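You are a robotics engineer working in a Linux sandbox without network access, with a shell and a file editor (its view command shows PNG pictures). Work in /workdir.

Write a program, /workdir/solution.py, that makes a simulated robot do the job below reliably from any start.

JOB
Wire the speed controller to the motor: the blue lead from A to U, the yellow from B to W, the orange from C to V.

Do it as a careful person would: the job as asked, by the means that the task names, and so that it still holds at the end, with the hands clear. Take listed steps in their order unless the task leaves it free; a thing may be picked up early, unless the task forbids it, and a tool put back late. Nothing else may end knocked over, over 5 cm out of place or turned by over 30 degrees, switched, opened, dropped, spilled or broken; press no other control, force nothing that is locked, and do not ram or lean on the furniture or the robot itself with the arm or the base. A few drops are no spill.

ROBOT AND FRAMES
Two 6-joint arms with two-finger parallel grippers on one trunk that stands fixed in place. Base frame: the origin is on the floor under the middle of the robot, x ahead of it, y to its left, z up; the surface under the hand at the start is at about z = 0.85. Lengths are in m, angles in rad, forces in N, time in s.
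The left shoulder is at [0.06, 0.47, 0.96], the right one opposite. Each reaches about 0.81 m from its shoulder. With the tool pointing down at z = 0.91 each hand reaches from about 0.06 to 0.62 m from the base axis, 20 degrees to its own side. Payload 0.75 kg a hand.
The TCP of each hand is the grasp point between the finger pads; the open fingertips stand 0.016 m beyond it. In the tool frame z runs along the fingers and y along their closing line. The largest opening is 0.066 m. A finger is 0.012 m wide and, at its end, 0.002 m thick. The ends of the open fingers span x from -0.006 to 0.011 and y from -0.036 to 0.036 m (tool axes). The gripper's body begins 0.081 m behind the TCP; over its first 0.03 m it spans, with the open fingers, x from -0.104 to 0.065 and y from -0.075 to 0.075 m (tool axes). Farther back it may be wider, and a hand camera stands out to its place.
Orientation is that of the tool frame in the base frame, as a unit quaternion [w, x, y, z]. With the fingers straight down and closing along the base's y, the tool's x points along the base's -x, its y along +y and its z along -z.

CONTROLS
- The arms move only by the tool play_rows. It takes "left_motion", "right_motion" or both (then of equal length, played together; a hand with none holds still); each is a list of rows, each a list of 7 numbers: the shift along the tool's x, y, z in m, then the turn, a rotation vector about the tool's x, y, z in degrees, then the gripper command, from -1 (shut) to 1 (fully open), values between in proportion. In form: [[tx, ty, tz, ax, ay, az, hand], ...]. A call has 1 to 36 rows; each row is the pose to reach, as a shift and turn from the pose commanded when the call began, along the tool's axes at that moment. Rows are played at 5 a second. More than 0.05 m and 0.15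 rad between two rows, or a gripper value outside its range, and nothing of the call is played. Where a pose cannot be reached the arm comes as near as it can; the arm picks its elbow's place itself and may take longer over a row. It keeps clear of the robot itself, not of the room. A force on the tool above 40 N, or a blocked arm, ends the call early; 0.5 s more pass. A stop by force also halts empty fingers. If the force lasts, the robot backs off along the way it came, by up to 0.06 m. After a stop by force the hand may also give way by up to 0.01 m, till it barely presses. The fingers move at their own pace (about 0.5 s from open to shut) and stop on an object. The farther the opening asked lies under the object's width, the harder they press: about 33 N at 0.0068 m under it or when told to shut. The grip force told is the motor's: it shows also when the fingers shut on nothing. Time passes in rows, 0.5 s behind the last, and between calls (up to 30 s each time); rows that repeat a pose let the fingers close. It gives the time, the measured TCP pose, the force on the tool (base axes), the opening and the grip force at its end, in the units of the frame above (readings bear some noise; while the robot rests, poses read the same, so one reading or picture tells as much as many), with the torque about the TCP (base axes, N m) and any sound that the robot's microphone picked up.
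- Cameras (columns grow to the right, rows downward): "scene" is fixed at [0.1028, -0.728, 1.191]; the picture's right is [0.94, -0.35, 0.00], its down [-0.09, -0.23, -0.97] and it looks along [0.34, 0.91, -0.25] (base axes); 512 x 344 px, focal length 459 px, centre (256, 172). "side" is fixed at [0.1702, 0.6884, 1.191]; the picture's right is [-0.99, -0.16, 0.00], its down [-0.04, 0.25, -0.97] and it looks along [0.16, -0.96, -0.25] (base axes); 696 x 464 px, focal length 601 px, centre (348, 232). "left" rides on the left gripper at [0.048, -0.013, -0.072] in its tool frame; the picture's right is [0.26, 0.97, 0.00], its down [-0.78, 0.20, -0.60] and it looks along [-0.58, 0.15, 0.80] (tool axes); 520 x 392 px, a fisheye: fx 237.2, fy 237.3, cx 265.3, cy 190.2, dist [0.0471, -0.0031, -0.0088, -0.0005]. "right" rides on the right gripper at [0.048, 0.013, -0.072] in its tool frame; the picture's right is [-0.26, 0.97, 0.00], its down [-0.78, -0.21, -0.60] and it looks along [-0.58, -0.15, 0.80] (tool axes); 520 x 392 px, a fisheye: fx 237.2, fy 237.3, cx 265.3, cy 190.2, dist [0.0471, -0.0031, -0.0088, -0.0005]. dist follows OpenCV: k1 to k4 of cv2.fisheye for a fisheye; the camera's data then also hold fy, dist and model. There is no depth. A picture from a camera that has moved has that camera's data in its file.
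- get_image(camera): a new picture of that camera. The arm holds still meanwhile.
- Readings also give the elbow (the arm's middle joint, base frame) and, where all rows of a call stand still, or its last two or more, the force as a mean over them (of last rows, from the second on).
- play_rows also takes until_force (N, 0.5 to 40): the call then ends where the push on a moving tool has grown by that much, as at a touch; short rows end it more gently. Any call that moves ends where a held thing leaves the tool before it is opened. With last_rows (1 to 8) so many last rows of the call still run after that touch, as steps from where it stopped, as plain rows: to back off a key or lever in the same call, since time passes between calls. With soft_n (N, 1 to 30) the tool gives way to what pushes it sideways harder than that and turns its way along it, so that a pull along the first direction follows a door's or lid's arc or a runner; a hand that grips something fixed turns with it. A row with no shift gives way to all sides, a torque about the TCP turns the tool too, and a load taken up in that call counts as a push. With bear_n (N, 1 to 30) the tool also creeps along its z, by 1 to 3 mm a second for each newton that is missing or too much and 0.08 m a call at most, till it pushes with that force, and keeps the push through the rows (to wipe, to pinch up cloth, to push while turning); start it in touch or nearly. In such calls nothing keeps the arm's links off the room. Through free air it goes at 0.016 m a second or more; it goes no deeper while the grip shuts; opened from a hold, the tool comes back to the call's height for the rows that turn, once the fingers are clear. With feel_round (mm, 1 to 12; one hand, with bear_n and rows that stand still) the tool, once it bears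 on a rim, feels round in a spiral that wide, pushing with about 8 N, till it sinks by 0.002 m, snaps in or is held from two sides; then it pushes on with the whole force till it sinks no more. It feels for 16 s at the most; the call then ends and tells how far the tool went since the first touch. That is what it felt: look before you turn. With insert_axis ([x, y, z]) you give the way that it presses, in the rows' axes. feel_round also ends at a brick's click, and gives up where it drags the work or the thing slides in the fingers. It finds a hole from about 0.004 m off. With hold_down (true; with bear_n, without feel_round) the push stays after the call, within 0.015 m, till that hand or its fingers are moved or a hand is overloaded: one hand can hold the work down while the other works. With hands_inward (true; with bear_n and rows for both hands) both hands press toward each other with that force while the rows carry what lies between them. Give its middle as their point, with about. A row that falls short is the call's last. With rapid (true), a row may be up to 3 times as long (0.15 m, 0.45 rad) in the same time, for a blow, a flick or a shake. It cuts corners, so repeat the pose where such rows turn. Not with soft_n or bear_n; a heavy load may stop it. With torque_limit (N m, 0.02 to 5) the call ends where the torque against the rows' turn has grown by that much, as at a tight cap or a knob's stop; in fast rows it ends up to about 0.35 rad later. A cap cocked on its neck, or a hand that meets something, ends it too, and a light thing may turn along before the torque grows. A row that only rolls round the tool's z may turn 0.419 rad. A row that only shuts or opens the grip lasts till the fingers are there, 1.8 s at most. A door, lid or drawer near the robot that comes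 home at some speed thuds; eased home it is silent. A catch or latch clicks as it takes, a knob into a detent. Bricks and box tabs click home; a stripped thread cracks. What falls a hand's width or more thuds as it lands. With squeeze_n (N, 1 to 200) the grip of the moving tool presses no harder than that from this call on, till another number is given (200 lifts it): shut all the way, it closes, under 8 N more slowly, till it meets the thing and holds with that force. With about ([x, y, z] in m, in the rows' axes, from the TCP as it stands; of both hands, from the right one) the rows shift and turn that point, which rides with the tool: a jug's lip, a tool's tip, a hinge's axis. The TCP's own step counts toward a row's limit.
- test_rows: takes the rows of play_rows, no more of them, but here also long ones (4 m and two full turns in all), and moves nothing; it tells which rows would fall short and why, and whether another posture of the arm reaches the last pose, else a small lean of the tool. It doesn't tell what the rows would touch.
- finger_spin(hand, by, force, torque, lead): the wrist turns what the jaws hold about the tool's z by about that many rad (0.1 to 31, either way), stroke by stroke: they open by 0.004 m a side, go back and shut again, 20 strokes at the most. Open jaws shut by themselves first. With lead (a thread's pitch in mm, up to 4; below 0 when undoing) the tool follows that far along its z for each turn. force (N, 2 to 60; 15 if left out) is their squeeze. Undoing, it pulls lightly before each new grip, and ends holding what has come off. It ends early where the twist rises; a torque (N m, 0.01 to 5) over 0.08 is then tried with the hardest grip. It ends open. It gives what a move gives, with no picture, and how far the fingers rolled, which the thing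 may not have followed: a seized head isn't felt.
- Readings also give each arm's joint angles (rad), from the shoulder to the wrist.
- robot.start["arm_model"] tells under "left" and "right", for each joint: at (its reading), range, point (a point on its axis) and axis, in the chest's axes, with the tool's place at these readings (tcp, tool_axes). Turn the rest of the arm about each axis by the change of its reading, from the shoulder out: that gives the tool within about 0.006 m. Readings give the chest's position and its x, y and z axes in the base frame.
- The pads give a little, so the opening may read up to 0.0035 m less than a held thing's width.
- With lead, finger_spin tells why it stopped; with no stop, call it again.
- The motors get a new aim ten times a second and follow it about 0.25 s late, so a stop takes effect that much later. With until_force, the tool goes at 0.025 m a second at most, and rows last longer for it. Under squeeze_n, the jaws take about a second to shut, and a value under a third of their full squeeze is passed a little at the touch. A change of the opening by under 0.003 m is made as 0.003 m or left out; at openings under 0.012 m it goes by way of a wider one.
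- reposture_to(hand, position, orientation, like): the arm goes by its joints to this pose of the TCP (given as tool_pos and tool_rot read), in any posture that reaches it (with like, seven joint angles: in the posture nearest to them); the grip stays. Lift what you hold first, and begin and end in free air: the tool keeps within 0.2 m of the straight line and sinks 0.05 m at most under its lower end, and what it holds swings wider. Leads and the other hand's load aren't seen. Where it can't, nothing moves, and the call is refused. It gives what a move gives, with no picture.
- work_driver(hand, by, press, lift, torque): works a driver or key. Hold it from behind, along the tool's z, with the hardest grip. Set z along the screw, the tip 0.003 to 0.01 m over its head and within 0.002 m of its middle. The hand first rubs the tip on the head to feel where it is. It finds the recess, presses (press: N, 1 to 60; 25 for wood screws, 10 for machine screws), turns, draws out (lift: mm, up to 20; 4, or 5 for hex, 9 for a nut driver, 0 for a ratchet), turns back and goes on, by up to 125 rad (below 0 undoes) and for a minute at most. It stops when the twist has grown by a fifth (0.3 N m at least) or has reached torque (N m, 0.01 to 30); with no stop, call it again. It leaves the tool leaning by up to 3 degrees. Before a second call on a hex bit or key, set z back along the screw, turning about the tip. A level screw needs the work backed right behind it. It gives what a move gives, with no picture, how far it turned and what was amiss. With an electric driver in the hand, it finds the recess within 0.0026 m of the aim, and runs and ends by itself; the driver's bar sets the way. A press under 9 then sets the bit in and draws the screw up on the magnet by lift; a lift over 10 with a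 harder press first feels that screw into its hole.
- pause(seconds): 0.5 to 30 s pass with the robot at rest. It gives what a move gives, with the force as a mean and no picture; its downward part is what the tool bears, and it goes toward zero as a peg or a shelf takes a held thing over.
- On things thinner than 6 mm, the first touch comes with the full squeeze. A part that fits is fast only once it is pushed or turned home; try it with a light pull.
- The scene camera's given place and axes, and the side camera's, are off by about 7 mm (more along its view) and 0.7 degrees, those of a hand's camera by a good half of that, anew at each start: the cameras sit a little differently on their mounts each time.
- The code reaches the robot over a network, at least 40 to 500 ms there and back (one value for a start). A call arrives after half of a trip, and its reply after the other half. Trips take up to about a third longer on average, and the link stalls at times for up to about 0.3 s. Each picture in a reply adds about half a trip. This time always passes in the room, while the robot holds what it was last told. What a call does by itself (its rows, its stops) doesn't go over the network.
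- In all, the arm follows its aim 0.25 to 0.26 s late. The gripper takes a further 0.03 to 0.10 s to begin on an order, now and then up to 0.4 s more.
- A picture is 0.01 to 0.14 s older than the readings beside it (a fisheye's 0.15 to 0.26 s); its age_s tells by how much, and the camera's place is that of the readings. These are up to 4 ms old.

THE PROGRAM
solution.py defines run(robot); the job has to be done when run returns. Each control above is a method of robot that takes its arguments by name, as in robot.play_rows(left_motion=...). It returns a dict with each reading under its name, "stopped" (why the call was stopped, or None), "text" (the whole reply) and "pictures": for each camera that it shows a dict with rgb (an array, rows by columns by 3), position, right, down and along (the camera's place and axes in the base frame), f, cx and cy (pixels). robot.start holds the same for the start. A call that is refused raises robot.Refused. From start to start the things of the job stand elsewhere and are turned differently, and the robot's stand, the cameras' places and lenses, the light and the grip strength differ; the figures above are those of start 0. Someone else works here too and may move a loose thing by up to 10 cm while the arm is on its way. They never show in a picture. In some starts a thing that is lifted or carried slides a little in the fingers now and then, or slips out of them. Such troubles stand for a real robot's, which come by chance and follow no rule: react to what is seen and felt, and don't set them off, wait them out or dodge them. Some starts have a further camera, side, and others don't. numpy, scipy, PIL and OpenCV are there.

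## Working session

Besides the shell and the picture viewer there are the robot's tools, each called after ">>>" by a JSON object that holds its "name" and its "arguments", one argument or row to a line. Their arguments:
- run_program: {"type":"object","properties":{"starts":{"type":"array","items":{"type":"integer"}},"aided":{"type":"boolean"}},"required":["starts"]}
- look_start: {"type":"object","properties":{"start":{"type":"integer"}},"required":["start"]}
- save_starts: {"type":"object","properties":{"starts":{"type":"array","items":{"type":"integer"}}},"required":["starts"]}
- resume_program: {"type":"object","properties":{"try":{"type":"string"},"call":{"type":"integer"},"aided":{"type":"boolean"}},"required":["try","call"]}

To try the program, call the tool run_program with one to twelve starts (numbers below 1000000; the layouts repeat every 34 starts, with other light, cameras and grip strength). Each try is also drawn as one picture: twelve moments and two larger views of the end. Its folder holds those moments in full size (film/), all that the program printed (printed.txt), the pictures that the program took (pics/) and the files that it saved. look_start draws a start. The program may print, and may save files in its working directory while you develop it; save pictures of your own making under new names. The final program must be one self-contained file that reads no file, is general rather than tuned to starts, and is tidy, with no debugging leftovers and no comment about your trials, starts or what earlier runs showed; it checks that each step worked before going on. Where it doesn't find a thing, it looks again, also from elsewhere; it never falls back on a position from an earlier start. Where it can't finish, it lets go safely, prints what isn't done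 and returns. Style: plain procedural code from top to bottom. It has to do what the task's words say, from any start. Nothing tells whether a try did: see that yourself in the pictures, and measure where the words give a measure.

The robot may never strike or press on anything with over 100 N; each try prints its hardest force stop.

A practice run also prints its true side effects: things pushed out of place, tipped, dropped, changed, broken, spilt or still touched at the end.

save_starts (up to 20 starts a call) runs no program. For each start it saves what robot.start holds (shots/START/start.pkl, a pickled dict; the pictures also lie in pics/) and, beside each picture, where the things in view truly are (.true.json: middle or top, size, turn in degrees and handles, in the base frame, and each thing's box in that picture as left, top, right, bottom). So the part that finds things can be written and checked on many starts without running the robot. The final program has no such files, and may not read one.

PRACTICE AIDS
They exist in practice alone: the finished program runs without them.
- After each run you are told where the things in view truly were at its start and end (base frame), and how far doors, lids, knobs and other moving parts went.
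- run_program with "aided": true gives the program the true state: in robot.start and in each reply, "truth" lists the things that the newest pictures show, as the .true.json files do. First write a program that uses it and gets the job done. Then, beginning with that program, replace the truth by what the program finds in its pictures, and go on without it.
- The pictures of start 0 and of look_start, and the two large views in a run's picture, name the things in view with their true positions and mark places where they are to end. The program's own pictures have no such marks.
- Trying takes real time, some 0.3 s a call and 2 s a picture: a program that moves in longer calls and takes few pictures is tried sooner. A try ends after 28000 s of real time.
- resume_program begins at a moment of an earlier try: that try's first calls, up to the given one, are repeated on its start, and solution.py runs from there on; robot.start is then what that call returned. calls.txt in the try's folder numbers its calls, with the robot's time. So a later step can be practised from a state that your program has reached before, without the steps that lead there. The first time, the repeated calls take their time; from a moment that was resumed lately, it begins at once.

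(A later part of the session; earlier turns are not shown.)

```bash
cd /workdir && cat src/a_geometry.py src/b_pictures.py src/d_plugs.py
```

```text
from itertools import product

import cv2
import numpy as np
from scipy.ndimage import map_coordinates
from scipy.spatial.transform import Rotation

LEADS = {"blue": "AU", "yellow": "BW", "orange": "CV"}
BENCH, SPAN = 0.85, 0.19
X, Y, Z = np.eye(3)


# ------------------------------------------------------------------ geometry

def frame(position=(0, 0, 0), rotation=np.eye(3)):
    T = np.eye(4)
    T[:3, :3], T[:3, 3] = rotation, position
    return T


def turn(vector):
    return cv2.Rodrigues(np.array(vector, float))[0]


def turn_vector(R):
    return Rotation.from_matrix(R).as_rotvec()


def inverse(T):
    return frame(-T[:3, :3].T @ T[:3, 3], T[:3, :3].T)


def carry(T, points):
    return np.asarray(points, float) @ T[:3, :3].T + T[:3, 3]


def nudged(T, x):
    """T shifted by x[:3] and turned by x[3:], both along its own axes."""
    return T @ frame(x[:3], turn(x[3:]))


def shifted(T, shift):
    return frame(T[:3, 3] + shift, T[:3, :3])


def offset(T, goal):
    """The nudge that takes T to goal."""
    D = inverse(T) @ goal
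    return np.r_[D[:3, 3], turn_vector(D[:3, :3])]


def heading(T):
    return np.arctan2(T[1, 0], T[0, 0])


def apart(a, b):
    """The distance between two frames' origins."""
    return np.linalg.norm(a[:3, 3] - b[:3, 3])


def unit(v):
    v = np.asarray(v, float)
    return v / (np.linalg.norm(v, axis=-1, keepdims=True) + 1e-12)


def between(a, b, count, start=0.0, stop=1.0):
    return np.asarray(a) + np.linspace(start, stop, count)[:, None] * np.subtract(b, a)


def slopes(function, x):
    here = function(x)
    return np.stack([(function(x + 1e-5 * e) - here) / 1e-5 for e in np.eye(len(x))], 1)


def least_squares(residuals, x, prior, scale, rounds=3):
    """Robust Gauss-Newton under a zero-mean prior covariance; gives x and its covariance."""
    information = np.linalg.inv(prior)
    for _ in range(rounds):
        r, J = residuals(x), slopes(residuals, x)
        weight = (1 + (r / scale) ** 2) ** -1.5
        H = J.T @ (J * weight[:, None]) + information
        x = x - np.linalg.solve(H, J.T @ (weight * r) + information @ x)
    return x, np.linalg.inv(H)


def variances(*spreads):
    return np.diag(np.square(np.hstack(spreads)))


# ------------------------------------------------------------------ pictures

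HUES = {"blue": (200, 240), "yellow": (37, 66), "orange": (13, 33), "red": (-20, 12)}
CONTRASTS = {"blue": (-1, 0, 1), "yellow": (0.5, 0.5, -1), "orange": (1, 0, -1), "red": (1, -1, 0)}
PURITY = {"blue": 0.3, "yellow": 0.42, "orange": 0.42}

# Outline of one finger in the tool frame, y counted outward from the pad.
TIP_BACK, TIP_FRONT = np.array([0.0051, 0.0006, 0.0218]), np.array([-0.0042, -0.0001, 0.0193])
ROOT_FRONT, KNUCKLE = np.array([-0.0319, 0.0077, -0.055]), np.array([0.0149, 0.0237, -0.0293])
FINGER_BULGE = KNUCKLE + np.array([[0.004, 0, -0.002], [0.01, 0.004, -0.008], [0.02, 0.05, -0.02],
                                   [0, 0.07, -0.06], [-0.03, 0.03, -0.085]])
FINGER_OUTLINES = ([ROOT_FRONT, TIP_FRONT, TIP_BACK, KNUCKLE, *FINGER_BULGE],
                   [ROOT_FRONT, TIP_FRONT, TIP_BACK, (0.018, 0.006, -0.05)])


def blur(image, sigma):
    return cv2.GaussianBlur(image.astype(np.float32), (0, 0), sigma)


def ramp(value, low, high):
    return np.clip((value - low) / (high - low), 0, 1).astype(np.float32)


def disc(size):
    return cv2.getStructuringElement(cv2.MORPH_ELLIPSE, (size, size))


def sample(field, pixels, outside=0.0):
    return map_coordinates(field, [pixels[..., 1], pixels[..., 0]], order=1, cval=outside)


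def camera_pose(picture):
    axes = np.array([picture["right"], picture["down"], picture["along"]]).T
    return frame(picture["position"], Rotation.from_matrix(axes).as_matrix())


def project(view, points):
    """Fisheye pixels of points that are given in the camera's frame."""
    x, y, z = points[..., 0], points[..., 1], points[..., 2]
    r = np.hypot(x, y) + 1e-12
    angle, k = np.arctan2(r, z), view["dist"]
    s = np.minimum(angle * angle, 2)
    scale = angle * (1 + s * (k[0] + s * (k[1] + s * (k[2] + s * k[3])))) / r
    return np.stack([view["cx"] + view["f"] * x * scale, view["cy"] + view["fy"] * y * scale], -1)


def prepare(picture, gains):
    """A picture together with the colour maps that the searches use."""
    view = dict(picture)
    rgb = blur(picture["rgb"], 0.6) * np.float32(gains) / 255
    hue, saturation, value = cv2.split(cv2.cvtColor(rgb, cv2.COLOR_RGB2HSV))
    hue, dim, maps = (hue + 60) % 360 - 60, ramp(value, 0.1, 0.2), {}
    for name, (low, high) in HUES.items():
        tinted = ramp(hue, low - 3, low + 3) * ramp(-hue, -high - 3, -high + 3)
        lit = tinted * ramp(saturation, 0.45, 0.6) * (dim if name == "red" else ramp(value, 0.28, 0.48))
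        shaded = tinted * ramp(saturation + 0.27 * (name == "blue"), 0.62, 0.72) * dim
        gleaming = tinted * ramp(saturation, 0.2, 0.3) * ramp(value, 0.7, 0.85) * cv2.dilate(lit, disc(5))
        view[name] = maps[name] = np.maximum.reduce([lit, shaded, gleaming])
    for colour in LEADS:
        # A lead ends where its colour has fallen to half, and it goes on underneath where another one crosses it.
        contrast = rgb @ np.float32(CONTRASTS[colour])
        bare = maps[colour] * ramp(contrast / np.maximum(cv2.dilate(contrast, disc(5)), 0.01), 0.4, 0.7)
        others = cv2.dilate(np.maximum.reduce([maps[other] for other in LEADS if other != colour]), disc(5))
        view[colour] = np.maximum(bare, 0.85 * np.minimum(others, cv2.morphologyEx(maps[colour], cv2.MORPH_CLOSE, disc(23))))
    view["pale"] = ramp(rgb.min(2), 0.2, 0.36) * ramp(rgb[..., 0] - rgb[..., 2], -0.12, -0.04) * ramp(-saturation, -0.62, -0.5)
    view["colour"], view["hidden"] = rgb, np.zeros(hue.shape, np.float32)
    return view


def unmasked(view):
    return dict(view, hidden=0 * view["hidden"])


def finger_points(points, side, opening):
    return (np.asarray(points, float) + opening / 2 * Y) * (1, side, 1)


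def outline_mask(view, T, corners):
    """The pixels inside a ring of corners that T takes into the camera's frame."""
    path = np.vstack([between(a, b, 12) for a, b in zip(corners, np.roll(corners, -1, 0))])
    mask = np.zeros(view["hidden"].shape, np.uint8)
    return cv2.fillPoly(mask, [np.round(project(view, carry(T, path))).astype(np.int32)], 1)


def hand_mask(view, mount, opening):
    """The pixels that show the hand itself or lie outside the lens."""
    rows, columns = np.indices(view["hidden"].shape)
    mask = np.hypot(columns - view["cx"], rows - view["cy"]) > 1.07 * view["f"]
    for side in (-1, 1):
        for outline in FINGER_OUTLINES:
            mask |= outline_mask(view, inverse(mount), finger_points(outline, side, opening)) > 0
    return mask.astype(np.float32)


def match_edges(view, T, points, along, outward, field, reach, least):
    """Rows (point, normal, pixel) for the edge points at which the field falls outward within reach."""
    pixels = project(view, carry(T, points))
    normals = unit(project(view, carry(T, points + 1e-4 * along)) - pixels)[:, ::-1] * (1, -1)
    normals *= np.sign(((project(view, carry(T, points + 1e-4 * outward)) - pixels) * normals).sum(1))[:, None]
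    steps = np.arange(-reach - 1.25, reach + 1.3, 0.25)
    profile = sample(field, pixels[:, None] + steps[None, :, None] * normals[:, None])
    fall, steps = profile[:, :-10] - profile[:, 10:], steps[5:-5]
    best = np.argmax(fall * (1 - 0.3 * (steps / reach) ** 2), 1)
    peak = fall[np.arange(len(best)), best]
    weight = np.maximum(fall - 0.6 * peak[:, None], 0) * (np.abs(steps - steps[best, None]) < 2.1) + 1e-12
    found = pixels + (weight @ steps / weight.sum(1))[:, None] * normals
    good = (peak > least) & (best > 0) & (best < len(steps) - 1)
    for step in (-2.5, 2.5):
        good &= sample(view["hidden"], found + step * normals, 1.0) < 0.1
    return np.hstack([points, normals, found])[good]


def misfit(view, T, rows):
    return ((project(view, carry(T, rows[:, :3])) - rows[:, 5:7]) * rows[:, 3:5]).sum(1)


def match_fingers(view, mount, reach):
    """Rows that tie the fingers' outlines to a picture with a light background."""
    darkness = -np.log(view["colour"].max(2) + 0.12) if reach > 5 else -view["colour"].max(2)
    rows = []
    for side in (-1, 1):
        knuckle, back, front, root = finger_points([KNUCKLE, TIP_BACK, TIP_FRONT, ROOT_FRONT], side, view["opening"])
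        edges = [(knuckle, back, between(knuckle, back, 14, 0.2, 0.93), X)]
        if side * mount[1, 3] < 0 or view["opening"] > 0.05:
            edges += [(back, front, between(back, front, 4, 0.25, 0.75), Z - side * Y),
                      (front, root, between(front, root, 16, 0.06, 0.95), -side * Y)]
        for a, b, points, outward in edges:
            rows.append(match_edges(view, inverse(mount), points, unit(b - a), outward, darkness, reach, 0.1))
    return np.vstack(rows)


def fit_mount(views, mount):
    """Where the camera sits on the hand, and the share of outline points that agree."""
    x = np.zeros(6)
    for reach in (22, 14, 8, 4, 3):
        matches = [match_fingers(view, nudged(mount, x), reach) for view in views]
        residuals = lambda x: np.hstack([misfit(v, inverse(nudged(mount, x)), m) for v, m in zip(views, matches)]) / 0.5
        x, _ = least_squares(residuals, x, variances([0.004] * 3, [0.007] * 3), reach / 1.5)
    return nudged(mount, x), (np.abs(residuals(x)) < 2).sum() / (55 * len(views))


# ------------------------------------------------------------------ plugs
# A plug's frame: origin in the middle of the shoulder that meets the socket, x along the pin.

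PIN, BODY, RADIUS = 0.015, 0.0242, 0.00625
CONE, CONE_WIDE, CONE_NARROW = 0.0093, 0.0045, 0.0027


def plug_outline(eye):
    """Points of the plug's outline as seen from eye, with the outline's direction and outward side at each."""
    facing, distance = np.arctan2(eye[2], eye[1]), np.hypot(eye[1], eye[2])
    ring = lambda angle: np.array([0, np.cos(facing + angle), np.sin(facing + angle)])
    rows = []
    for side in (-1, 1):
        for x0, r0, x1, r1, count in ((0, RADIUS, -BODY, RADIUS, 12), (-BODY, CONE_WIDE, -BODY - CONE, CONE_NARROW, 4)):
            grazing = ring(side * np.arccos(np.clip((r0 + (r1 - r0) / (x1 - x0) * (eye[0] - x0)) / distance, -1, 1)))
            a, b = x0 * X + r0 * grazing, x1 * X + r1 * grazing
            rows += [(*p, *unit(b - a), *grazing) for p in between(a, b, count, 0.35 if x0 else 0.06, 0.92)]
        for x, outward, angles in ((0, X, (0.1, 0.3, 0.5, 0.7, 0.9, 1.1)), (-BODY, -X, (0.95, 1.15))):
            for angle in angles:
                angle = side * (np.pi - angle if (eye[0] - x) * outward[0] > 0 else angle)
                rows.append((*(x * X + RADIUS * ring(angle)), *ring(angle + np.pi / 2), *outward))
    return np.split(np.array(rows), 3, 1)


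def match_plug(view, colour, plug, reach):
    """Rows that tie the plug's outline to the picture; its colour has to show inside them, in light or in shadow."""
    T = inverse(view["eye"]) @ plug
    contrast, brightness = view["colour"] @ np.float32(CONTRASTS[colour]), view["colour"].max(2)
    near = ramp(-np.linalg.norm(T[:3, 3]), -0.2, -0.12)
    field = contrast / (near * (brightness - 0.6) + 1)
    rows = match_edges(unmasked(view), T, *plug_outline(inverse(T)[:3, 3]), field, reach, 0.035)
    inside = rows[:, 5:7] - 2.5 * rows[:, 3:5]
    return rows[(sample(contrast, inside) > 0.02 + PURITY[colour] * sample(brightness, inside)) | (sample(view[colour], inside) > 0.5)]


def fit_plug(view, colour, guess, prior, x=np.zeros(6)):
    """The plug's pose from its outline, and the share of points that agree."""
    for reach in (6, 4, 2.5, 2):
        rows = match_plug(view, colour, nudged(guess, x), reach)
        residuals = lambda x: misfit(view, inverse(view["eye"]) @ nudged(guess, x), rows) / 0.7
        x, _ = least_squares(residuals, x, prior, reach / 1.4)
    return nudged(guess, x), (np.abs(residuals(x)) < 1.5).sum() / 48


def lattice(xs, ys):
    return np.array([(x, y, 0) for x in xs for y in ys]) / 1000


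# Points at which a plug's colour shows, on its body and its tail, and at which it doesn't, beside it and ahead of it.
ON_BODY, ON_TAIL = lattice((-3, -7.5, -12, -16.5, -21), (-4, 4)), lattice((-27, -31, -35, -39), (0,))
BESIDE = np.vstack([lattice((-4, -12, -20), (-10.5, 10.5)), lattice((-31, -37), (-7, 7))])
AHEAD = lattice((4, 9, 14), (-3, 0, 3))
LYING = variances(0.004, 0.004, 0.002, 1e-4, 0.04, 0.15)
MAP_CELL, MAP_CORNER, MAP_SHAPE = 0.001, np.array([0.08, -0.45]), (620, 1150)


def plug_scores(view, colour, poses):
    """How much each of these poses looks like a plug, 1 at best. A cord is too thin, and it goes on ahead."""
    poses = inverse(view["eye"]) @ poses
    body, tail, beside, ahead = (patch_values(view, view[colour], poses, points) for points in (ON_BODY, ON_TAIL, BESIDE, AHEAD))
    wide, goes_on = body.reshape(-1, 5, 2).min(2).mean(1), ahead.reshape(-1, 3, 3).max(2).min(1)
    return wide * (0.6 + 0.4 * tail.mean(1)) - 0.5 * beside.mean(1) - 0.3 * goes_on - 0.1 * ahead.mean(1)


def hidden_share(view, plug):
    """How much of a plug's outline the hand hides."""
    return sample(view["hidden"], project(view, carry(inverse(view["eye"]) @ plug, BESIDE)), 1).mean()


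def bench_pixels(view, height):
    """For each cell of the bench's map, the pixel that shows the point at this height above it."""
    cells = np.stack(np.indices(MAP_SHAPE, np.float32), -1) * np.float32(MAP_CELL) + np.float32(MAP_CORNER)
    T = inverse(view["eye"]).astype(np.float32)
    return project(view, cells @ T[:3, :2].T + np.float32(carry(T, (0, 0, BENCH + height)))).astype(np.float32)


def lying_plugs(view, colour):
    """What might be plugs of this colour lying on the bench, as (pose, quality); a clear one has a quality near 1.

    A broad patch of the colour is something else."""
    grid = np.meshgrid(np.arange(-8, 9, 2) / 1000, np.arange(-8, 9, 2) / 1000, np.arange(0, 6.28, 0.13))
    trials = frames(np.insert(np.stack(grid, -1).reshape(-1, 3), [2, 2, 2], 0, 1)) @ frame(BODY / 2 * X)
    shown = cv2.remap(view[colour] * (1 - view["hidden"]), bench_pixels(view, RADIUS), None, cv2.INTER_LINEAR)
    alone = ramp(-cv2.blur(shown, (71, 71)), -0.42, -0.25)
    blobs, found = alone * blur(cv2.erode(shown, disc(7)), 4), []
    peaks = np.argwhere((blobs == cv2.dilate(blobs, np.ones((13, 13)))) & (blobs > 0.15))
    for peak in sorted(peaks, key=lambda peak: -blobs[tuple(peak)])[:14]:
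        poses = frame((*(MAP_CORNER + MAP_CELL * peak), BENCH + RADIUS)) @ trials
        scores = plug_scores(view, colour, poses)
        if scores.max() > 0.3:
            pose, share = fit_plug(view, colour, poses[scores.argmax()], LYING)
            found.append((pose, alone[tuple(peak)] * share * scores.max() * (1 - hidden_share(view, pose)) ** 2))
    return found
```

```bash
cd /workdir && cat src/e_arms.py src/f_looking.py
```

```text
# ------------------------------------------------------------------ arms
# The readings come from the motors, so a Kalman filter tracks what they leave out: for each arm the offsets of the
# joints and of the tool and the joints' slack, and with them the stand's place and heading.

JOINTS = [0, 1, 3, 4, 5, 6]
STIFFNESS = np.array([85.0, 320, 240, 70, 150, 10])
LAG_RISING = np.array([-0.004, 0.003, 0.002, -0.004, -0.006, -0.005])
LAG_FALLING = np.array([0.004, 0.028, 0.018, 0.004, 0.006, 0.005])
SLACK = np.array([0.002, 0.003, 0.003, 0.01, 0.012, 0.01])
ARM_ERRORS = variances([0.01, 0.015, 0.02, 0.04, 0.04, 0.04], [0.003] * 3, [0.025] * 3, SLACK)
FULL_OPENING, MOST_BEND = 0.066, 0.12
HAND_SPHERES = np.array([[0, 0, 0.008, 0.013], [-0.004, 0, -0.015, 0.022], [-0.008, 0, -0.048, 0.036],
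                         [-0.012, -0.055, -0.095, 0.027], [-0.012, 0.055, -0.095, 0.027], [-0.01, 0, -0.1, 0.04],
                         [0, 0, -0.15, 0.04], [-0.078, 0, -0.115, 0.033], [0.05, 0, -0.078, 0.022]])


def read_pose(reading, hand):
    w, x, y, z = reading[hand + "_tool_rot"]
    return frame(reading[hand + "_tool_pos"], Rotation.from_quat([x, y, z, w]).as_matrix())


def new_arm(start, hand, first_state):
    model, pose = start["arm_model"][hand], read_pose(start, hand)
    arm = {"hand": hand, "side": 1 if hand == "left" else -1, "states": first_state + np.arange(18),
           "chest": frame(start["chest position"], Rotation.from_matrix(np.transpose(start["chest axes"])).as_matrix()),
           "rest": frame(model["tcp"], Rotation.from_matrix(np.transpose(model["tool_axes"])).as_matrix()),
           "at": np.array(model["at"])[JOINTS], "range": np.array(model["range"])[JOINTS],
           "points": np.array(model["point"])[JOINTS], "axes": unit(np.array(model["axis"])[JOINTS]),
           "mount": inverse(pose) @ camera_pose(start["pictures"][hand]), "gains": np.ones(3),
           "lags": np.array([LAG_RISING, LAG_FALLING]), "opening": start[hand + "_grip_width"], "asked": FULL_OPENING}
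    arm["q"] = read_joints(arm, start)
    arm["aim"] = arm["q"] - arm["lags"].mean(0)
    arm["command"] = kinematics(arm, arm["aim"])[0]
    return arm


def kinematics(arm, q):
    """The tool's pose, its Jacobian and the joints' places."""
    T, points, axes = arm["chest"], np.empty((6, 3)), np.empty((6, 3))
    for j, (point, axis) in enumerate(zip(arm["points"], arm["axes"])):
        points[j], axes[j] = carry(T, point), T[:3, :3] @ axis
        R = turn(axis * (q[j] - arm["at"][j]))
        T = T @ frame(point - R @ point, R)
    T = T @ arm["rest"]
    return T, np.vstack([np.cross(axes, T[:3, 3] - points).T, axes.T]), points


def inverse_kinematics(arm, goal, q):
    for _ in range(25):
        T, J, _ = kinematics(arm, q)
        error = np.r_[goal[:3, 3] - T[:3, 3], turn_vector(goal[:3, :3] @ T[:3, :3].T)]
        if np.abs(error).max() < 1e-6:
            return q
        step = J.T @ np.linalg.solve(J @ J.T + 1e-6 * np.eye(6), error)
        q = q + step * min(1, 0.5 / np.abs(step).max())
    return None


def tool_pose(cell, arm, q=None, state=None):
    """Where the tool truly is at the joint readings q."""
    errors = (cell["state"] if state is None else state)[arm["states"]]
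    return nudged(kinematics(arm, (arm["q"] if q is None else q) + errors[:6] + errors[12:])[0], errors[6:12])


def stand_pose(cell, state=None):
    x, y, angle = (cell["state"] if state is None else state)[:3]
    return frame((x, y, BENCH), turn(angle * Z))


def joints_for(cell, arm, goal, seed=None, margin=1.0):
    """Joint readings that put the tool truly at goal, well inside the arm's reach, or None."""
    errors = cell["state"][arm["states"]]
    goal = goal @ inverse(nudged(np.eye(4), errors[6:12]))
    if seed is None:
        x, y = goal[:2, 3] - carry(arm["chest"], arm["points"][0])[:2]
        swing, yaw = np.arctan2(y, x), heading(goal) + np.pi
        seed = np.array([-arm["side"] * swing, 0.4, 1.2, 0, 1.5, arm["side"] * (yaw - swing)])
    q = inverse_kinematics(arm, goal, seed)
    if q is None:
        return None
    q = (q - errors[:6] - errors[12:] + np.pi) % (2 * np.pi) - np.pi
    inside = (q > arm["range"][:, 0] + 0.15 * margin).all() and (q < arm["range"][:, 1] - 0.15 * margin).all()
    return q if inside and q[2] > 0.15 + 0.3 * margin and q[4] > 0.15 + 0.2 * margin and abs(q[3]) < 1.9 else None


def hand_axes(yaw, tilt, roll):
    """Fingers down and closing across the heading yaw; tilt swings them forward and roll to the left."""
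    return turn(yaw * Z) @ turn(roll * X) @ turn((np.pi - tilt) * Y)


def other_arm(cell, arm):
    return cell["arms"][arm["side"] > 0]


def hand_spheres(cell, arm, q):
    """Centres and radii of balls that cover the hand and the forearm."""
    elbow, wrist = kinematics(arm, q)[2][[2, 4]]
    centres = np.vstack([carry(tool_pose(cell, arm, q), HAND_SPHERES[:, :3]), between(wrist, elbow, 6)])
    return centres, np.r_[HAND_SPHERES[:, 3], [0.045] * 6]


def gap_between(spheres, others):
    (a, a_radii), (b, b_radii) = spheres, others
    return (np.linalg.norm(a[:, None] - b, axis=2) - a_radii[:, None] - b_radii).min()


def loosen(cell, arm, amount):
    """After a move or a load, less is known of the joints' slack."""
    slack, kept = arm["states"][12:], np.exp(-amount / 0.4)
    cell["state"][slack] *= kept
    cell["covariance"][slack] *= kept
    cell["covariance"][:, slack] *= kept
    cell["covariance"][slack, slack] += (1 - kept ** 2) * SLACK ** 2


def read_joints(arm, reading):
    """The joint readings, refined by the finer reading of the tool's position."""
    q = np.array(reading[arm["hand"] + "_joint angles"])[JOINTS]
    T, J, _ = kinematics(arm, q)
    return q + J[:3].T @ np.linalg.solve(J[:3] @ J[:3].T + 0.005 * np.eye(3), reading[arm["hand"] + "_tool_pos"] - T[:3, 3])


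def take_reading(cell, reading):
    """Keeps what a reply tells. A stop leaves both arms commanded to where they are."""
    cell["heard"] += str(reading.get("heard", ""))
    for arm in cell["arms"]:
        q = read_joints(arm, reading)
        loosen(cell, arm, np.abs(q - arm["q"]).max())
        arm["q"], arm["opening"] = q, reading[arm["hand"] + "_grip_width"]
        arm["load"] = np.r_[reading[arm["hand"] + "_force"], reading[arm["hand"] + "_ft_torque"]]
        if reading["stopped"]:
            arm["aim"], arm["command"] = q, read_pose(reading, arm["hand"])


def play(cell, arm, aims):
    """Commands joint aims, one a row; tells whether all were played."""
    grip = float(np.clip(2 * arm["asked"] / FULL_OPENING - 1, -1, 1))
    for first in range(0, len(aims), 36):
        poses = [kinematics(arm, aim)[0] for aim in aims[first:first + 36]]
        steps = [offset(arm["command"], pose) for pose in poses]
        rows = [[*map(float, step[:3]), *map(float, np.degrees(step[3:])), grip] for step in steps]
        try:
            reading = cell["robot"].play_rows(**{arm["hand"] + "_motion": rows})
        except cell["robot"].Refused:
            return False
        take_reading(cell, reading)
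        if reading["stopped"] or "out of reach" in reading["text"]:
            arm["aim"], arm["command"] = arm["q"], read_pose(reading, arm["hand"])
            return False
        arm["aim"], arm["command"] = aims[first + len(poses) - 1], poses[-1]
    return True


def aims_along(arm, path):
    """Joint aims that take the readings along this path, leading each joint by its friction and sag."""
    aims, last, aim = [], arm["q"], arm["aim"]
    for q in path:
        moving = np.abs(q - last) > 0.0004
        goal = np.where(moving, q - np.where(q > last, *arm["lags"]), aim)
        change = np.abs(offset(kinematics(arm, aim)[0], kinematics(arm, goal)[0]))
        count = int(max(np.linalg.norm(change[:3]) / 0.045, np.linalg.norm(change[3:]) / 0.135)) + 1
        aims += list(between(aim, goal, count + 1)[1:])
        last, aim = np.where(moving, q, last), goal
    return aims


def path_to(cell, arm, start, goal, pace):
    """Joint readings from start to goal, with the tool on a straight line, easing in and out."""
    a, b = tool_pose(cell, arm, start), tool_pose(cell, arm, goal)
    length = max(np.linalg.norm(b[:3, 3] - a[:3, 3]) / pace, np.abs(goal - start).max() / (4 * pace))
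    path = []
    for share in np.sin(np.linspace(0, np.pi / 2, int(1.3 * length) + 2)[1:-1]) ** 1.5:
        q = start + share * (goal - start)
        straight = frame(a[:3, 3] + share * (b[:3, 3] - a[:3, 3]), tool_pose(cell, arm, q)[:3, :3])
        better = joints_for(cell, arm, straight, q, margin=0)
        path.append(q if better is None else better)
    return path + [goal]


def move(cell, arm, *goals, pace=0.03, free=True):
    """Takes the tool through these poses; tells whether it went all the way. Free moves teach the joints' lags."""
    path, before = [arm["q"]], arm["q"]
    for goal in goals:
        q = joints_for(cell, arm, goal, margin=0)
        if q is None:
            return False
        path += path_to(cell, arm, path[-1], q, pace)
    aims = aims_along(arm, path[1:])
    if not play(cell, arm, aims + aims[-1:]):
        return False
    last_leg = path[-1] - path[max(0, len(path) - 3)]
    for j in np.flatnonzero((np.abs(last_leg) > 0.001) & free):
        way = int(last_leg[j] < 0)
        surprise = np.clip(arm["q"][j] - arm["aim"][j] - arm["lags"][way, j], -0.012, 0.012)
        arm["lags"][way, j] += 0.45 * surprise
        arm["lags"][1 - way, j] += 0.15 * surprise * (abs(arm["q"][j] - before[j]) > 0.02)
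    return True


def set_opening(cell, arm, opening):
    arm["asked"] = opening
    play(cell, arm, [arm["aim"]] * 3)


def reposture(cell, arm, goal):
    """A free move by the joints, after which the commanded pose is known again; tells whether it was made."""
    aim = joints_for(cell, arm, goal) - arm["lags"].mean(0)
    command = kinematics(arm, aim)[0]
    x, y, z, w = map(float, Rotation.from_matrix(command[:3, :3]).as_quat())
    like = [float(angle) for angle in np.insert(aim, 2, 0)]
    try:
        reading = cell["robot"].reposture_to(hand=arm["hand"], position=command[:3, 3].tolist(),
                                             orientation=[w, x, y, z], like=like)
    except cell["robot"].Refused:
        return False
    arm["aim"], arm["command"] = aim, command
    take_reading(cell, reading)
    return True


def lean(cell, arm, force, path=None):
    """Bends the soft joints so that the fingertips push with this force, at rest or along a path of close readings.

    The joints' friction is led along the path, or else along the force."""
    path = np.array([arm["q"]] if path is None else path)
    T, J, _ = kinematics(arm, path[0])
    bend = np.clip(J.T @ np.r_[force, np.cross(0.016 * T[:3, 2], force)] / STIFFNESS, -MOST_BEND, MOST_BEND)
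    steps, giving = np.diff([arm["q"], *path], axis=0), np.linalg.solve(J, np.r_[unit(force), 0, 0, 0])
    rising = np.where(np.abs(steps) > 0.0004, steps > 0, np.clip(0.5 + giving, 0, 1))
    aims = path + bend - rising * arm["lags"][0] - (1 - rising) * arm["lags"][1]
    aims = np.clip(aims, arm["range"][:, 0] + 0.1, arm["range"][:, 1] - 0.1)
    way = offset(arm["command"], kinematics(arm, aims[0])[0])
    count = int(max(np.linalg.norm(way[:3]) / 0.01, np.linalg.norm(way[3:]) / 0.1)) + 2
    loosen(cell, arm, 0.15)
    return play(cell, arm, [*between(arm["aim"], aims[0], count)[1:-1], *aims, aims[-1]])


def glide(cell, arm, force, goals):
    """Takes the tool through these close poses, one a row, while it pushes with this force."""
    path = [joints_for(cell, arm, goal, arm["q"], margin=0) for goal in goals]
    return all(q is not None for q in path) and lean(cell, arm, force, path)


def within_reach(cell, arm, pose):
    """This pose, drawn toward the arm's shoulder as far as it takes to reach it."""
    inward = unit((carry(arm["chest"], arm["points"][0]) - pose[:3, 3]) * (1, 1, 0))
    for distance in np.arange(0, 0.2, 0.01):
        if joints_for(cell, arm, shifted(pose, distance * inward), margin=0.4) is not None:
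            return shifted(pose, distance * inward)
    return pose


# ------------------------------------------------------------------ looking

WALL_TINT, BRISK, GOOD_FIT = np.array([1.04, 1, 0.92]), 0.043, 0.68


def take_picture(cell, arm):
    view = prepare(cell["robot"].get_image(camera=arm["hand"])["pictures"][arm["hand"]], arm["gains"])
    view["opening"], view["eye"] = arm["opening"], tool_pose(cell, arm) @ arm["mount"]
    view["hidden"] = hand_mask(view, arm["mount"], arm["opening"])
    return view


def calibrate_camera(cell, arm):
    """Shows the fingers against the wall, to learn the camera's seat on the hand and its colour cast."""
    best = 0.4, arm["mount"], arm["gains"]
    for across, tilt in ((0.2, 1.15), (0.3, 1.05), (0.15, 1.25)):
        if best[0] < 0.75 and reposture(cell, arm, frame((0.38, arm["side"] * across, BENCH + 0.28), hand_axes(0, tilt, 0))):
            views = []
            for opening in (0.014, FULL_OPENING):
                set_opening(cell, arm, opening)
                views.append(unmasked(take_picture(cell, arm)))
            mount, agreement = fit_mount(views, arm["mount"])
            wall = np.median(views[-1]["colour"][230:320, 225:295].reshape(-1, 3), 0)
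            if agreement > best[0]:
                best = agreement, mount, np.clip(wall[1] / wall * WALL_TINT, 0.75, 1.35)
    _, arm["mount"], arm["gains"] = best


def seen_stand(cell, arm, state):
    return inverse(tool_pose(cell, arm, state=state) @ arm["mount"]) @ stand_pose(cell, state)


def register(cell, arm, view):
    """Fits the stand in this view and, if it is there, updates the filter; gives the share of points that fit, or 0."""
    state, covariance = cell["state"], cell["covariance"]
    guess = seen_stand(cell, arm, state)
    H = slopes(lambda s: offset(guess, seen_stand(cell, arm, s)), state)
    prior = H @ covariance @ H.T + variances([1e-4] * 6)
    starts, vague = [np.zeros(6)], np.sqrt(np.trace(prior[:3, :3])) > 0.008
    if vague:
        found, _ = search(lambda x, smooth: stand_scores(view, guess @ frames(x), smooth), prior, (4000, 2000, 1500, 1000, 800))
        starts = [found + (0, aside, 0, 0, 0, 0) for aside in (0, -0.008, 0.008)]
    fits = [fit_stand(view, guess, 2 * prior, start, cell["plugged"]) for start in starts]
    x, posterior, agreeing, possible = max(fits, key=lambda fit: fit[2] - 0.3 * fit[3])
    view["share"], view["possible"], view["surprise"] = agreeing / max(possible, 1), possible, x @ np.linalg.solve(prior + posterior, x)
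    enough = max(20, 0.55 * possible) if vague else max(8, 0.45 * possible)
    if agreeing < enough or x @ np.linalg.solve(prior + posterior, x) > 60:
        return 0
    gain = covariance @ H.T @ np.linalg.inv(prior)
    for _ in range(3):
        state = state + gain @ (x - offset(guess, seen_stand(cell, arm, state)))
    kept = prior @ np.linalg.inv(prior + posterior) @ posterior
    cell["state"], cell["covariance"] = state, covariance - gain @ (prior - kept) @ gain.T
    cell["evidence"] = agreeing
    return agreeing / max(possible, agreeing)


def unsettle_stand(cell, shift, angle):
    cell["covariance"][:3, :3] += variances(shift, shift, angle)


def belief(cell):
    """A copy of the cell whose filter can be changed on trial."""
    return dict(cell, state=cell["state"].copy(), covariance=cell["covariance"].copy())


def search_stand(cell, arm, view):
    """Looks for the stand all over the bench in this view; gives what register gives."""
    grid = np.meshgrid(np.arange(0.25, 0.68, 0.008), np.arange(-0.3, 0.36, 0.008), np.arange(-0.6, 0.61, 0.1))
    grid = np.stack(grid, -1).reshape(-1, 3)
    poses = frames(np.insert(grid, [2, 2, 2], [BENCH, 0, 0], 1))
    scores = np.hstack([stand_scores(view, inverse(view["eye"]) @ part, 3) for part in np.array_split(poses, 12)])
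    cell["state"][:3] = grid[scores.argmax()]
    cell["covariance"][:3], cell["covariance"][:, :3] = 0, 0
    unsettle_stand(cell, 0.015, 0.08)
    return register(cell, arm, view) if scores.max() > 0.15 else 0


def look(cell, arm, wary=False):
    """A picture from this hand, with the camera's true pose as far as the stand in it tells.

    A wary look also tries whether the stand fits better somewhere near, as it may have been moved."""
    view, moved = take_picture(cell, arm), belief(cell)
    view["fit"] = register(cell, arm, view)
    fit = search_stand(moved, arm, view) if wary and view["fit"] < 0.93 else 0
    better = fit > view["fit"] + 0.06 and (not view["fit"] or moved["evidence"] >= cell["evidence"])
    if better and apart(stand_pose(moved), stand_pose(cell)) < 0.14:
        view["fit"], cell["state"], cell["covariance"] = fit, moved["state"], moved["covariance"]
    view["eye"], view["stand"] = tool_pose(cell, arm) @ arm["mount"], stand_pose(cell)
    return view


def rise(cell, arm, height=0.16):
    """Takes the tool straight up to this height over the bench, if it is lower; so high, no cord stays on the fingers."""
    tool = tool_pose(cell, arm)
    if tool[2, 3] < BENCH + height - 0.015:
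        move(cell, arm, within_reach(cell, arm, shifted(tool, (BENCH + height - tool[2, 3]) * Z)), pace=0.025, free=False)


def stand_aside(cell, arm):
    rest = frame((0.31, arm["side"] * 0.33, BENCH + 0.22), hand_axes(0, 0.1, 0))
    if apart(tool_pose(cell, arm), rest) > 0.03:
        rise(cell, arm)
        move(cell, arm, rest, pace=BRISK)


def look_from(cell, arm, pose):
    """A look from this pose with the fingers wide open."""
    rise(cell, arm)
    arm["asked"] = FULL_OPENING
    move(cell, arm, within_reach(cell, arm, pose), pace=BRISK)
    return look(cell, arm, wary=True)


def look_closely(cell, arm):
    """Tells whether this hand sees the stand well from close by."""
    stand_aside(cell, other_arm(cell, arm))
    close = frame((-0.06, arm["side"] * 0.06, 0.12), hand_axes(0, 0.42, -arm["side"] * 0.3))
    return look_from(cell, arm, stand_pose(cell) @ close)["fit"] > 0.55


def find_stand(cell):
    """Searches for the stand from several places and confirms it from close by with each hand."""
    for (ahead, across), arm in product(((0.34, 0.05), (0.42, 0.1), (0.27, 0.0)), cell["arms"]):
        kept = belief(cell)
        stand_aside(cell, other_arm(cell, arm))
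        rise(cell, arm)
        arm["asked"] = FULL_OPENING
        outlook = frame((ahead, arm["side"] * across, BENCH + 0.23), hand_axes(0, 0.25, -arm["side"] * 0.25))
        move(cell, arm, outlook, pace=BRISK)
        if search_stand(cell, arm, take_picture(cell, arm)) and all(
                look_closely(cell, hand) for hand in (arm, other_arm(cell, arm))):
            return True
        cell["state"], cell["covariance"] = kept["state"], kept["covariance"]
    return False


def new_cell(robot):
    arms = [new_arm(robot.start, "left", 3), new_arm(robot.start, "right", 21)]
    covariance = np.zeros((39, 39))
    covariance[3:21, 3:21], covariance[21:, 21:] = ARM_ERRORS, ARM_ERRORS
    return {"robot": robot, "arms": arms, "state": np.zeros(39), "covariance": covariance, "plugged": {},
            "checked": set(), "heard": "", "misses": 0}
```

```bash
cd /workdir && cat src/c_stand.py; cat rec.py; cat dev_solution.py; cat br.py
```

```text
# ------------------------------------------------------------------ the test stand
# Its frame: origin on the bench under the middle of the socket faces, x into them, y to the left, z up.

SOCKETS = {name: np.array([0, y, 0.032]) for name, y in zip("ABCUVW", (0.122, 0.086, 0.05, -0.05, -0.086, -0.122))}
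INNER, OUTER, FOOT, TOP, BLOCK_DEPTH = 0.0308, 0.1412, 0.0141, 0.058, 0.0225
LABEL_LOW, LABEL_HIGH = 0.0416, 0.0563

# Straight edges: the two ends, the outward side, and the mix of red, green and blue that falls there.
STAND_EDGES = [
    ((0, INNER, LABEL_LOW), (0, OUTER, LABEL_LOW), -Z, (0, 1, 0)),
    ((0, INNER, LABEL_HIGH), (0, OUTER, LABEL_HIGH), Z, (0, 1, 0)),
    ((0.022, INNER, TOP), (0.022, OUTER, TOP), X, (0, 1, 0)),
    ((0, INNER, FOOT), (0, OUTER, FOOT), -Z, CONTRASTS["red"]),
    ((0, INNER, FOOT), (0, INNER, LABEL_LOW), -Y, CONTRASTS["red"]),
    ((0, OUTER, FOOT), (0, OUTER, LABEL_LOW), Y, CONTRASTS["red"]),
    ((0, -INNER, FOOT), (0, -OUTER, FOOT), -Z, (1, 0, 0)),
    ((BLOCK_DEPTH, -INNER, TOP), (BLOCK_DEPTH, -OUTER, TOP), X, (1, 0, 0)),
    ((0, -INNER, FOOT), (0, -INNER, TOP), Y, (1, 0, 0)),
    ((0, -OUTER, FOOT), (0, -OUTER, TOP), -Y, (1, 0, 0))]


def stand_patches():
    """Points on and round the stand, each with how much red and how much pale speak for it there."""
    rows = [(*centre, -2, -2) for centre in SOCKETS.values()]
    for y in np.arange(0.036, 0.14, 0.009):
        rows += [(0, y, 0.019, 1, -1), (0, y, 0.024, 1, -1), (0, y, 0.039, 0.5, -0.5), (0, -y, 0.019, -1, 1),
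                 (0, -y, 0.024, -1, 1), (0, -y, 0.040, -1, 1), (0.034, -y, TOP, -0.5, -0.5)]
        for side in (-y, y):
            rows += [(0, side, 0.046, -1, 1), (0, side, 0.054, -1, 1), (0.01, side, TOP, -1, 1),
                     (0, side, 0.008, -1, -1), (-0.012, side, 0, -1, -1)]
    for z in np.arange(0.016, 0.054, 0.005):
        rows += [(0, y, z, -1, -1) for y in (-0.152, -0.145, -0.018, 0.018, 0.145, 0.152)]
    return np.array(rows)


STAND_PATCHES = stand_patches()


def patch_values(view, field, poses, points):
    """The field at these points for each of many poses, nought where they are hidden."""
    poses, points = poses.astype(np.float32), points.astype(np.float32)
    pixels = project(view, points @ poses[:, :3, :3].transpose(0, 2, 1) + poses[:, None, :3, 3])
    return cv2.remap(field * (1 - view["hidden"]), pixels.astype(np.float32), None, cv2.INTER_LINEAR)


def stand_scores(view, poses, smooth):
    """How well the stand's colours fit at each pose in the camera: 1 for a perfect view of all of it."""
    fields = {3: blur(view["red"], smooth), 4: blur(view["pale"], smooth)}
    total = sum(patch_values(view, field, poses, STAND_PATCHES[:, :3]) @ STAND_PATCHES[:, k] for k, field in fields.items())
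    return total / np.maximum(STAND_PATCHES[:, 3:], 0).sum()


def frames(x):
    poses = np.tile(np.eye(4), (len(x), 1, 1))
    poses[:, :3, 3], poses[:, :3, :3] = x[:, :3], Rotation.from_rotvec(x[:, 3:]).as_matrix()
    return poses


def search(score, prior, counts):
    """The nudge with the best score(nudges, smooth), by random search in a shrinking cloud."""
    random, root = np.random.default_rng(0), np.linalg.cholesky(prior)
    seeds = np.zeros((1, 6))
    for count, size, smooth in zip(counts, (1.3, 0.4, 0.25, 0.12, 0.06), (3, 2.5, 2, 1.5, 1)):
        z = np.vstack([seeds, seeds[random.integers(len(seeds), size=count)] + size * random.normal(size=(count, 6))])
        scores = score(z @ root.T, smooth)
        order = np.argsort(0.004 * (z ** 2).sum(1) - scores)
        seeds = z[order[:15]]
    return root @ seeds[0], scores[order[0]]


def match_socket(view, T, centre, reach):
    """The pixel at which a socket shows, searched within reach (m) on its face, or None."""
    cell, half = 0.00025, 30
    span = half + int(reach / cell)
    across, up = np.meshgrid(*[np.arange(-span, span + 1) * cell] * 2)
    pixels = project(view, carry(T, centre + np.stack([0 * up, across, up], -1)))
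    shown, patch = sample(view["hidden"], pixels, 1.0) < 0.1, sample(view["colour"][..., 0], pixels)
    radius = np.hypot(across, up)[span - half:span + half + 1, span - half:span + half + 1]
    pattern = np.select([radius < 0.0022, radius < 0.0032, radius < 0.0041, radius < 0.0062], [0.05, 0.85, 0.1, 0.45], 1.0)
    pixel_size, mask = np.linalg.norm(carry(T, centre)) / view["f"] / cell, np.float32(radius < 0.0075)
    best, found = 0.6, None
    for soft in (0.8, 1.4):
        scores = cv2.matchTemplate(patch, blur(pattern, soft * pixel_size), cv2.TM_CCOEFF_NORMED, mask=mask)
        scores = np.nan_to_num(scores, posinf=0, neginf=0)
        row, column = np.unravel_index(scores.argmax(), scores.shape)
        inside = 0 < min(row, column) and max(row, column) < len(scores) - 1
        whole = shown[row:row + 2 * half + 1, column:column + 2 * half + 1][radius < 0.0062].mean() > 0.97
        if inside and whole and scores[row, column] > best:
            fine = [(a - c) / (2 * (a - 2 * b + c) - 1e-9) for a, b, c in
                    (scores[row, column - 1:column + 2], scores[row - 1:row + 2, column])]
            spot = centre + cell * np.array([0, column + fine[0] + half - span, row + fine[1] + half - span])
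            best, found = scores[row, column], project(view, carry(T, spot))
    return found


def match_stand(view, T, reach, taken):
    """Rows that tie the stand's edges and free sockets to the picture, and how many might have."""
    eye, rows, possible = inverse(T)[:3, 3], [np.zeros((0, 7))], 0
    for a, b, outward, mix in STAND_EDGES:
        if outward[1] and (eye - a) @ outward > -0.003 or outward[0] and eye[2] < TOP + 0.03:
            continue
        count = int(np.linalg.norm(np.subtract(b, a)) / 0.005)
        points = between(a, b, count, 0.6 / count, 1 - 0.6 / count)
        possible += (sample(view["hidden"], project(view, carry(T, points)), 1.0) < 0.1).sum()
        field = view["colour"] @ np.float32(mix)
        rows.append(match_edges(view, T, points, unit(np.subtract(b, a)), outward, field, reach, 0.06))
    for name, centre in SOCKETS.items():
        pixel = None if name in taken else match_socket(view, T, centre, 0.0007 * reach + 0.0005)
        if pixel is not None:
            rows.append([[*centre, 2.5, 0, *pixel], [*centre, 0, 2.5, *pixel]])
    return np.vstack(rows), possible


def fit_stand(view, guess, prior, x, taken):
    """Refines the nudge x of the stand's guessed pose in the camera.

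    Gives it with its covariance, the number of points that agree and the number that might have."""
    for reach in (7, 4, 2.5, 2):
        rows, possible = match_stand(view, nudged(guess, x), reach, taken)
        residuals = lambda x: misfit(view, nudged(guess, x), rows) / 0.7
        x, covariance = least_squares(residuals, x, prior, reach / 1.4)
    return x, covariance, (np.abs(residuals(x)) < 1.5).sum(), possible


"""dev harness: records calls, looks and notes"""
import pickle,time,traceback,sys,numpy as np
import sol
np.set_printoptions(linewidth=220,precision=1,suppress=True)
D=dict(calls=[],looks=[],notes=[],npic=0,cells=[])
LIMIT=1400
OUT=open('trace.txt','w')
class Rec:
    def __init__(s,robot): s.r=robot; s.start=robot.start; s.Refused=robot.Refused; D['start']={k:v for k,v in robot.start.items()}
    def __getattr__(s,n):
        f=getattr(s.r,n)
        def g(**k):
            if D.get('time',0)>LIMIT: raise TimeoutError()
            r=f(**k); keep={a:b for a,b in r.items() if a!='pictures'}
            if n=='get_image': D['npic']+=1; D['truth']=r.get('truth')
            elif 'time' in r: D['time']=r['time']
            D['calls'].append((n,k,keep))
            if 'feel_round' in k: say('      feel',k['bear_n'],[v for a,v in r.items() if 'first touch' in a],[v for a,v in r.items() if 'mean force' in a],r.get('heard'),(r.get('stopped') or 'NOT STOPPED')[28:90])
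            elif r.get('stopped') or r.get('heard') not in (None,'snap') or 'out of reach' in r.get('text',''): say('   !!',n,r.get('stopped'),r.get('heard'),[l for l in r['text'].split('\n') if 'reach' in l or 'short' in l][:2])
            return r
        return g
def say(*a): print(f"[{len(D['calls'])} p{D['npic']-1} {D.get('time',0):.0f}s]",*a,file=OUT,flush=True)
def wrap(name,after=None,before=None):
    if not hasattr(sol,name): return
    f=getattr(sol,name)
    def g(*a,**k):
        if before: before(*a,**k)
        r=f(*a,**k)
        if after: after(r,*a,**k)
        return r
    setattr(sol,name,g)
C={}
def rel(p):
    if p is None: return None
    T=sol.inverse(sol.stand_pose(C['cell']))@p
    return f"({T[0,3]*1000:.0f},{T[1,3]*1000:.0f},{T[2,3]*1000:.0f} {np.degrees(sol.heading(T)):.0f}d)"
def on_look(v,cell,arm,*a,**k):
    if 'st' in C and np.abs(C['st']-cell['state'][:3]).max()>0.012 and np.abs(C['st']-cell['state'][:3])[:2].max()>0.008 and D['cells']: say('      STAND JUMP',(cell['state'][:3]-C['st'])*1000)
    C['st']=cell['state'][:3].copy()
    C['cell']=cell
    D['looks'].append(dict(pic=D['npic']-1,call=len(D['calls']),hand=arm['hand'],eye=v['eye'].copy(),stand=sol.stand_pose(cell),reg=v['fit'],share=v.get('share'),possible=v.get('possible'),surprise=v.get('surprise'),slid=v.get('slid'),
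        mount=arm['mount'].copy(),gains=arm['gains'].copy(),opening=arm['opening'],q=arm['q'].copy(),state=cell['state'].copy(),cov=cell['covariance'].copy(),truth=D.get('truth'),plugged=dict(cell['plugged']),fits=[],by=sys._getframe(2).f_code.co_name))
    v['index']=len(D['looks'])-1
def on_register(r,cell,arm,v):
    if not r and v['possible']>25 and sys._getframe(2).f_code.co_name=='look': say('      unreg',arm['hand'][0],'%.2f/%d s%d'%(v['share'],v['possible'],v['surprise']))
def on_fit(r,v,colour,*a,**k):
    C['share']=r[1] if a[1] is not sol.TIPPED else C['share']
    if 'index' in v: D['looks'][v['index']]['fits'].append((colour,r[0],r[1]))
def on_play(r,cell,arm,aims):
    C['cell']=cell
    D['notes'].append(dict(call=len(D['calls']),hand=arm['hand'],q=arm['q'].copy(),aim=arm['aim'].copy(),lags=arm['lags'].copy(),tool=sol.tool_pose(cell,arm),stopped=r))
def keep_cell(cell,views,colour):
    import copy
    D['cells'].append((len(D['calls']),colour,[v.get('index') for v in views],copy.deepcopy({k:v for k,v in cell.items() if k!='robot'})))
def pre_check(cell,views):
    C['before']=set(cell['plugged']); keep_cell(cell,views,'')
def on_check(r,cell,views):
    say('SURVEY',''.join(cell['plugged']),'stand',cell['state'][:3]*1000,*(['CHANGED',C['before']^set(cell['plugged'])] if C['before']!=set(cell['plugged']) else []),*([r] if r else []))
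def fmt(g): return None if g is None else tuple(round(float(v),2) if np.isscalar(v) else fmt(v) for v in g)
wrap('look',on_look); wrap('fit_plug',on_fit); wrap('play',on_play); wrap('register',on_register)
wrap('next_step',lambda r,*a: r or say('NOTHING TO TRY'))
wrap('check_sockets',on_check,pre_check)
wrap('calibrate_camera',lambda r,c,a: say('camera',a['hand'],a['gains']*100))
wrap('find_stand',lambda r,c: say('find_stand',r,c['state'][:3]*1000))
wrap('find_plugs',lambda r,c,v,col: say('  ',col,*map(rel,r),*(['EXTRA VIEWS',len(v)] if len(v)>2 else [])))
wrap('is_free',lambda r,v,col,p: r or say('  covered',rel(p)))
wrap('plan_insertion',lambda r,c,n: r or say('  no plan',n))
wrap('pick',lambda r,c,a,col,p,g: r or say('    PICK FAILED'),lambda c,a,col,p,g: say('  pick',a['hand'][0],rel(p),fmt(g[:2]),'run-up %d'%(1000*sol.run_up(c,p))))
wrap('refind_plug',lambda r,v,col,g,s: r is not None or say('      refind failed',s,round(float(C['share']),2)))
wrap('see_held',lambda r,c,a,col,v: (r and abs(sol.offset(a['taken'],a['held'])[4])<0.12) or say('      pitched' if r else '      not held',round(float(C['share']),2),a['opening'],'pitch %.2f'%-sol.offset(a['taken'],a['held'])[4]))
wrap('set_down',None,lambda c,a,p: say('  set down',rel(p@a['held'])))
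wrap('insert',lambda r,c,a,col,n,*x: say('    seated' if n in c['plugged'] else '    NOT SEATED'),lambda c,a,col,n,roll,spot: say('  insert',n,round(roll,2),fmt(spot)))
wrap('press_stand',lambda r,c,a,s: say('      press',r,a['load'][:3],sol.carry(sol.inverse(sol.stand_pose(c))@sol.tool_pose(c,a),sol.TIP_BACK)*1000))
def true_tip(c,a,n):
    L=D['looks'][-1]
    if not L['truth'] or not L['fits']: return ''
    col=L['fits'][-1][0]; st=truth('motor test stand'); t=truth(col+' plug',(sol.tool_pose(c,a)@a['held'])[:3,3])
    if not st or not t: return ''
    S=sol.frame(np.array(st['centre'])*[1,1,0]+[0,0,0.85],sol.turn(np.radians(st['yaw']+90)*sol.Z))@sol.frame(-0.032*sol.X)
    ax=sol.turn(np.radians(t['yaw']+90)*sol.Z)@sol.turn(-np.radians(t['tilt']-90)*sol.Y)@sol.X
    return (sol.carry(sol.inverse(S),np.array(t['centre'])+0.0243*ax)-sol.SOCKETS[n])*1000
wrap('pin_offset',lambda r,c,a,n: sys._getframe(2).f_code.co_name=='enter' and say('      tip',r*1000,true_tip(c,a,n),'sh %.2f'%C['share'],D['looks'][-1]['possible'],a['load'][:3]))
def on_push(r,c,a,*x):
    k=C['k0']; N=[n for n in D['notes'] if n['call']>k]; t0=C['t0']; S=sol.stand_pose(c)[:3,:3]
    say('      push','snap' in c['heard'],*[f"{((n['tool'][:3,3]-t0)@S*1000)[0]:.1f}F{'%d,%d,%d'%tuple(np.round(np.array(D['calls'][n['call']-1][2][a['hand']+'_force'])@S))}" for n in N],'helper',(sol.tool_pose(c,sol.other_arm(c,a))[:3,3]-C['h0'])@S*1000)
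def pre_push(c,a,*x): C['h0']=sol.tool_pose(c,sol.other_arm(c,a))[:3,3]; C['k0']=len(D['calls']); C['t0']=sol.tool_pose(c,a)[:3,3]
wrap('push',on_push,pre_push)
wrap('push_home',lambda r,*a: r or say('      NOT INSIDE'))
wrap('seat_gap',lambda r,v,col,n: (v['eye'][2,3]<1.1 or np.isnan(r)) and say('      gap',n,round(r*1000,1),'close' if v['eye'][2,3]<1.1 else ''))
wrap('move',lambda r,c,a,*g,**k: r or say('      move failed',a['hand'],rel(g[-1]),sys._getframe(2).f_code.co_name))
wrap('draw_out',lambda r,*a: say('  drawn',r),lambda c,col,p: say('  DRAW OUT',rel(p)))
wrap('shove',None,lambda c,n,*a: say('  SHOVE',n))
wrap('set_opening',lambda r,c,a,o: o==0 and not 0.0095<a['opening']<0.012 and say('      shut on',a['opening']))
def truth(name,near=None):
    t=[t for t in D.get('truth') or [] if t['name']==name]
    if not t: return None
    return min(t,key=lambda t:0 if near is None else np.linalg.norm(np.array(t['centre'])-near))
def main(robot,f):
    t=time.time(); c=time.process_time()
    try: f(Rec(robot))
    except Exception: traceback.print_exc(file=OUT); print('CRASH')
    say('real',round(time.time()-t),'cpu',round(time.process_time()-c))
    pickle.dump(D,open('log.pkl','wb')); OUT.close()
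import sys
sys.path.insert(0,'/workdir')
import rec, sol
def run(robot): rec.main(robot,sol.run)
"""brief trace: br.py RUNPREFIX"""
import sys,glob,re
for d in sorted(glob.glob('runs/'+sys.argv[1]+'*'),key=lambda d:int(d.split('start')[-1])):
    out=[]
    try: lines=open(d+'/trace.txt').read().split('\n')
    except OSError: print(d,'no trace'); continue
    for l in lines:
        m=re.match(r'\[(\d+) (p-?\d+) (\d+)s\] *(.*)',l)
        if not m:
            if l.strip() and not l.startswith('  '): out.append(l[:100])
            continue
        c,p,t,s=m.groups(); s=re.sub(' +',' ',s)
        if s.startswith(('camera','find_stand True','press True','drawn True')): continue
        if s.startswith('SURVEY'): out.append('|'+p+(' '+s.split(']',1)[1] if s.split(']',1)[1].strip() else ''))
        elif s.startswith(('blue','yellow','orange')): out+=[s] if 'EXTRA' in s or '(' not in s else []
        elif s.startswith('pick'): out.append(re.sub(r'pick (.) \((-?\d+),(-?\d+),-?\d+ (-?\d+)d\).*run-up (\d+)',r'\1(\2,\3,\4)',s))
        elif s.startswith('insert'): out.append(s.split()[1])
        elif s.startswith('set down'): out.append(re.sub(r'set down \((-?\d+),(-?\d+).*',r'>(\1,\2)',s))
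        elif s.startswith('tip'): out.append('~')
        elif s.startswith('push'):
            F=re.findall(r'F(-?\d+)',s); out.append(('+' if 'True' in s else '-')+str(len(F)))
        elif s=='seated': pass
        elif s.startswith('real'): out.append('END '+t+'s '+s)
        else: out.append('{'+s[:90]+'}')
    print(d[5:],' '.join(out).replace('~ ','~'))
```

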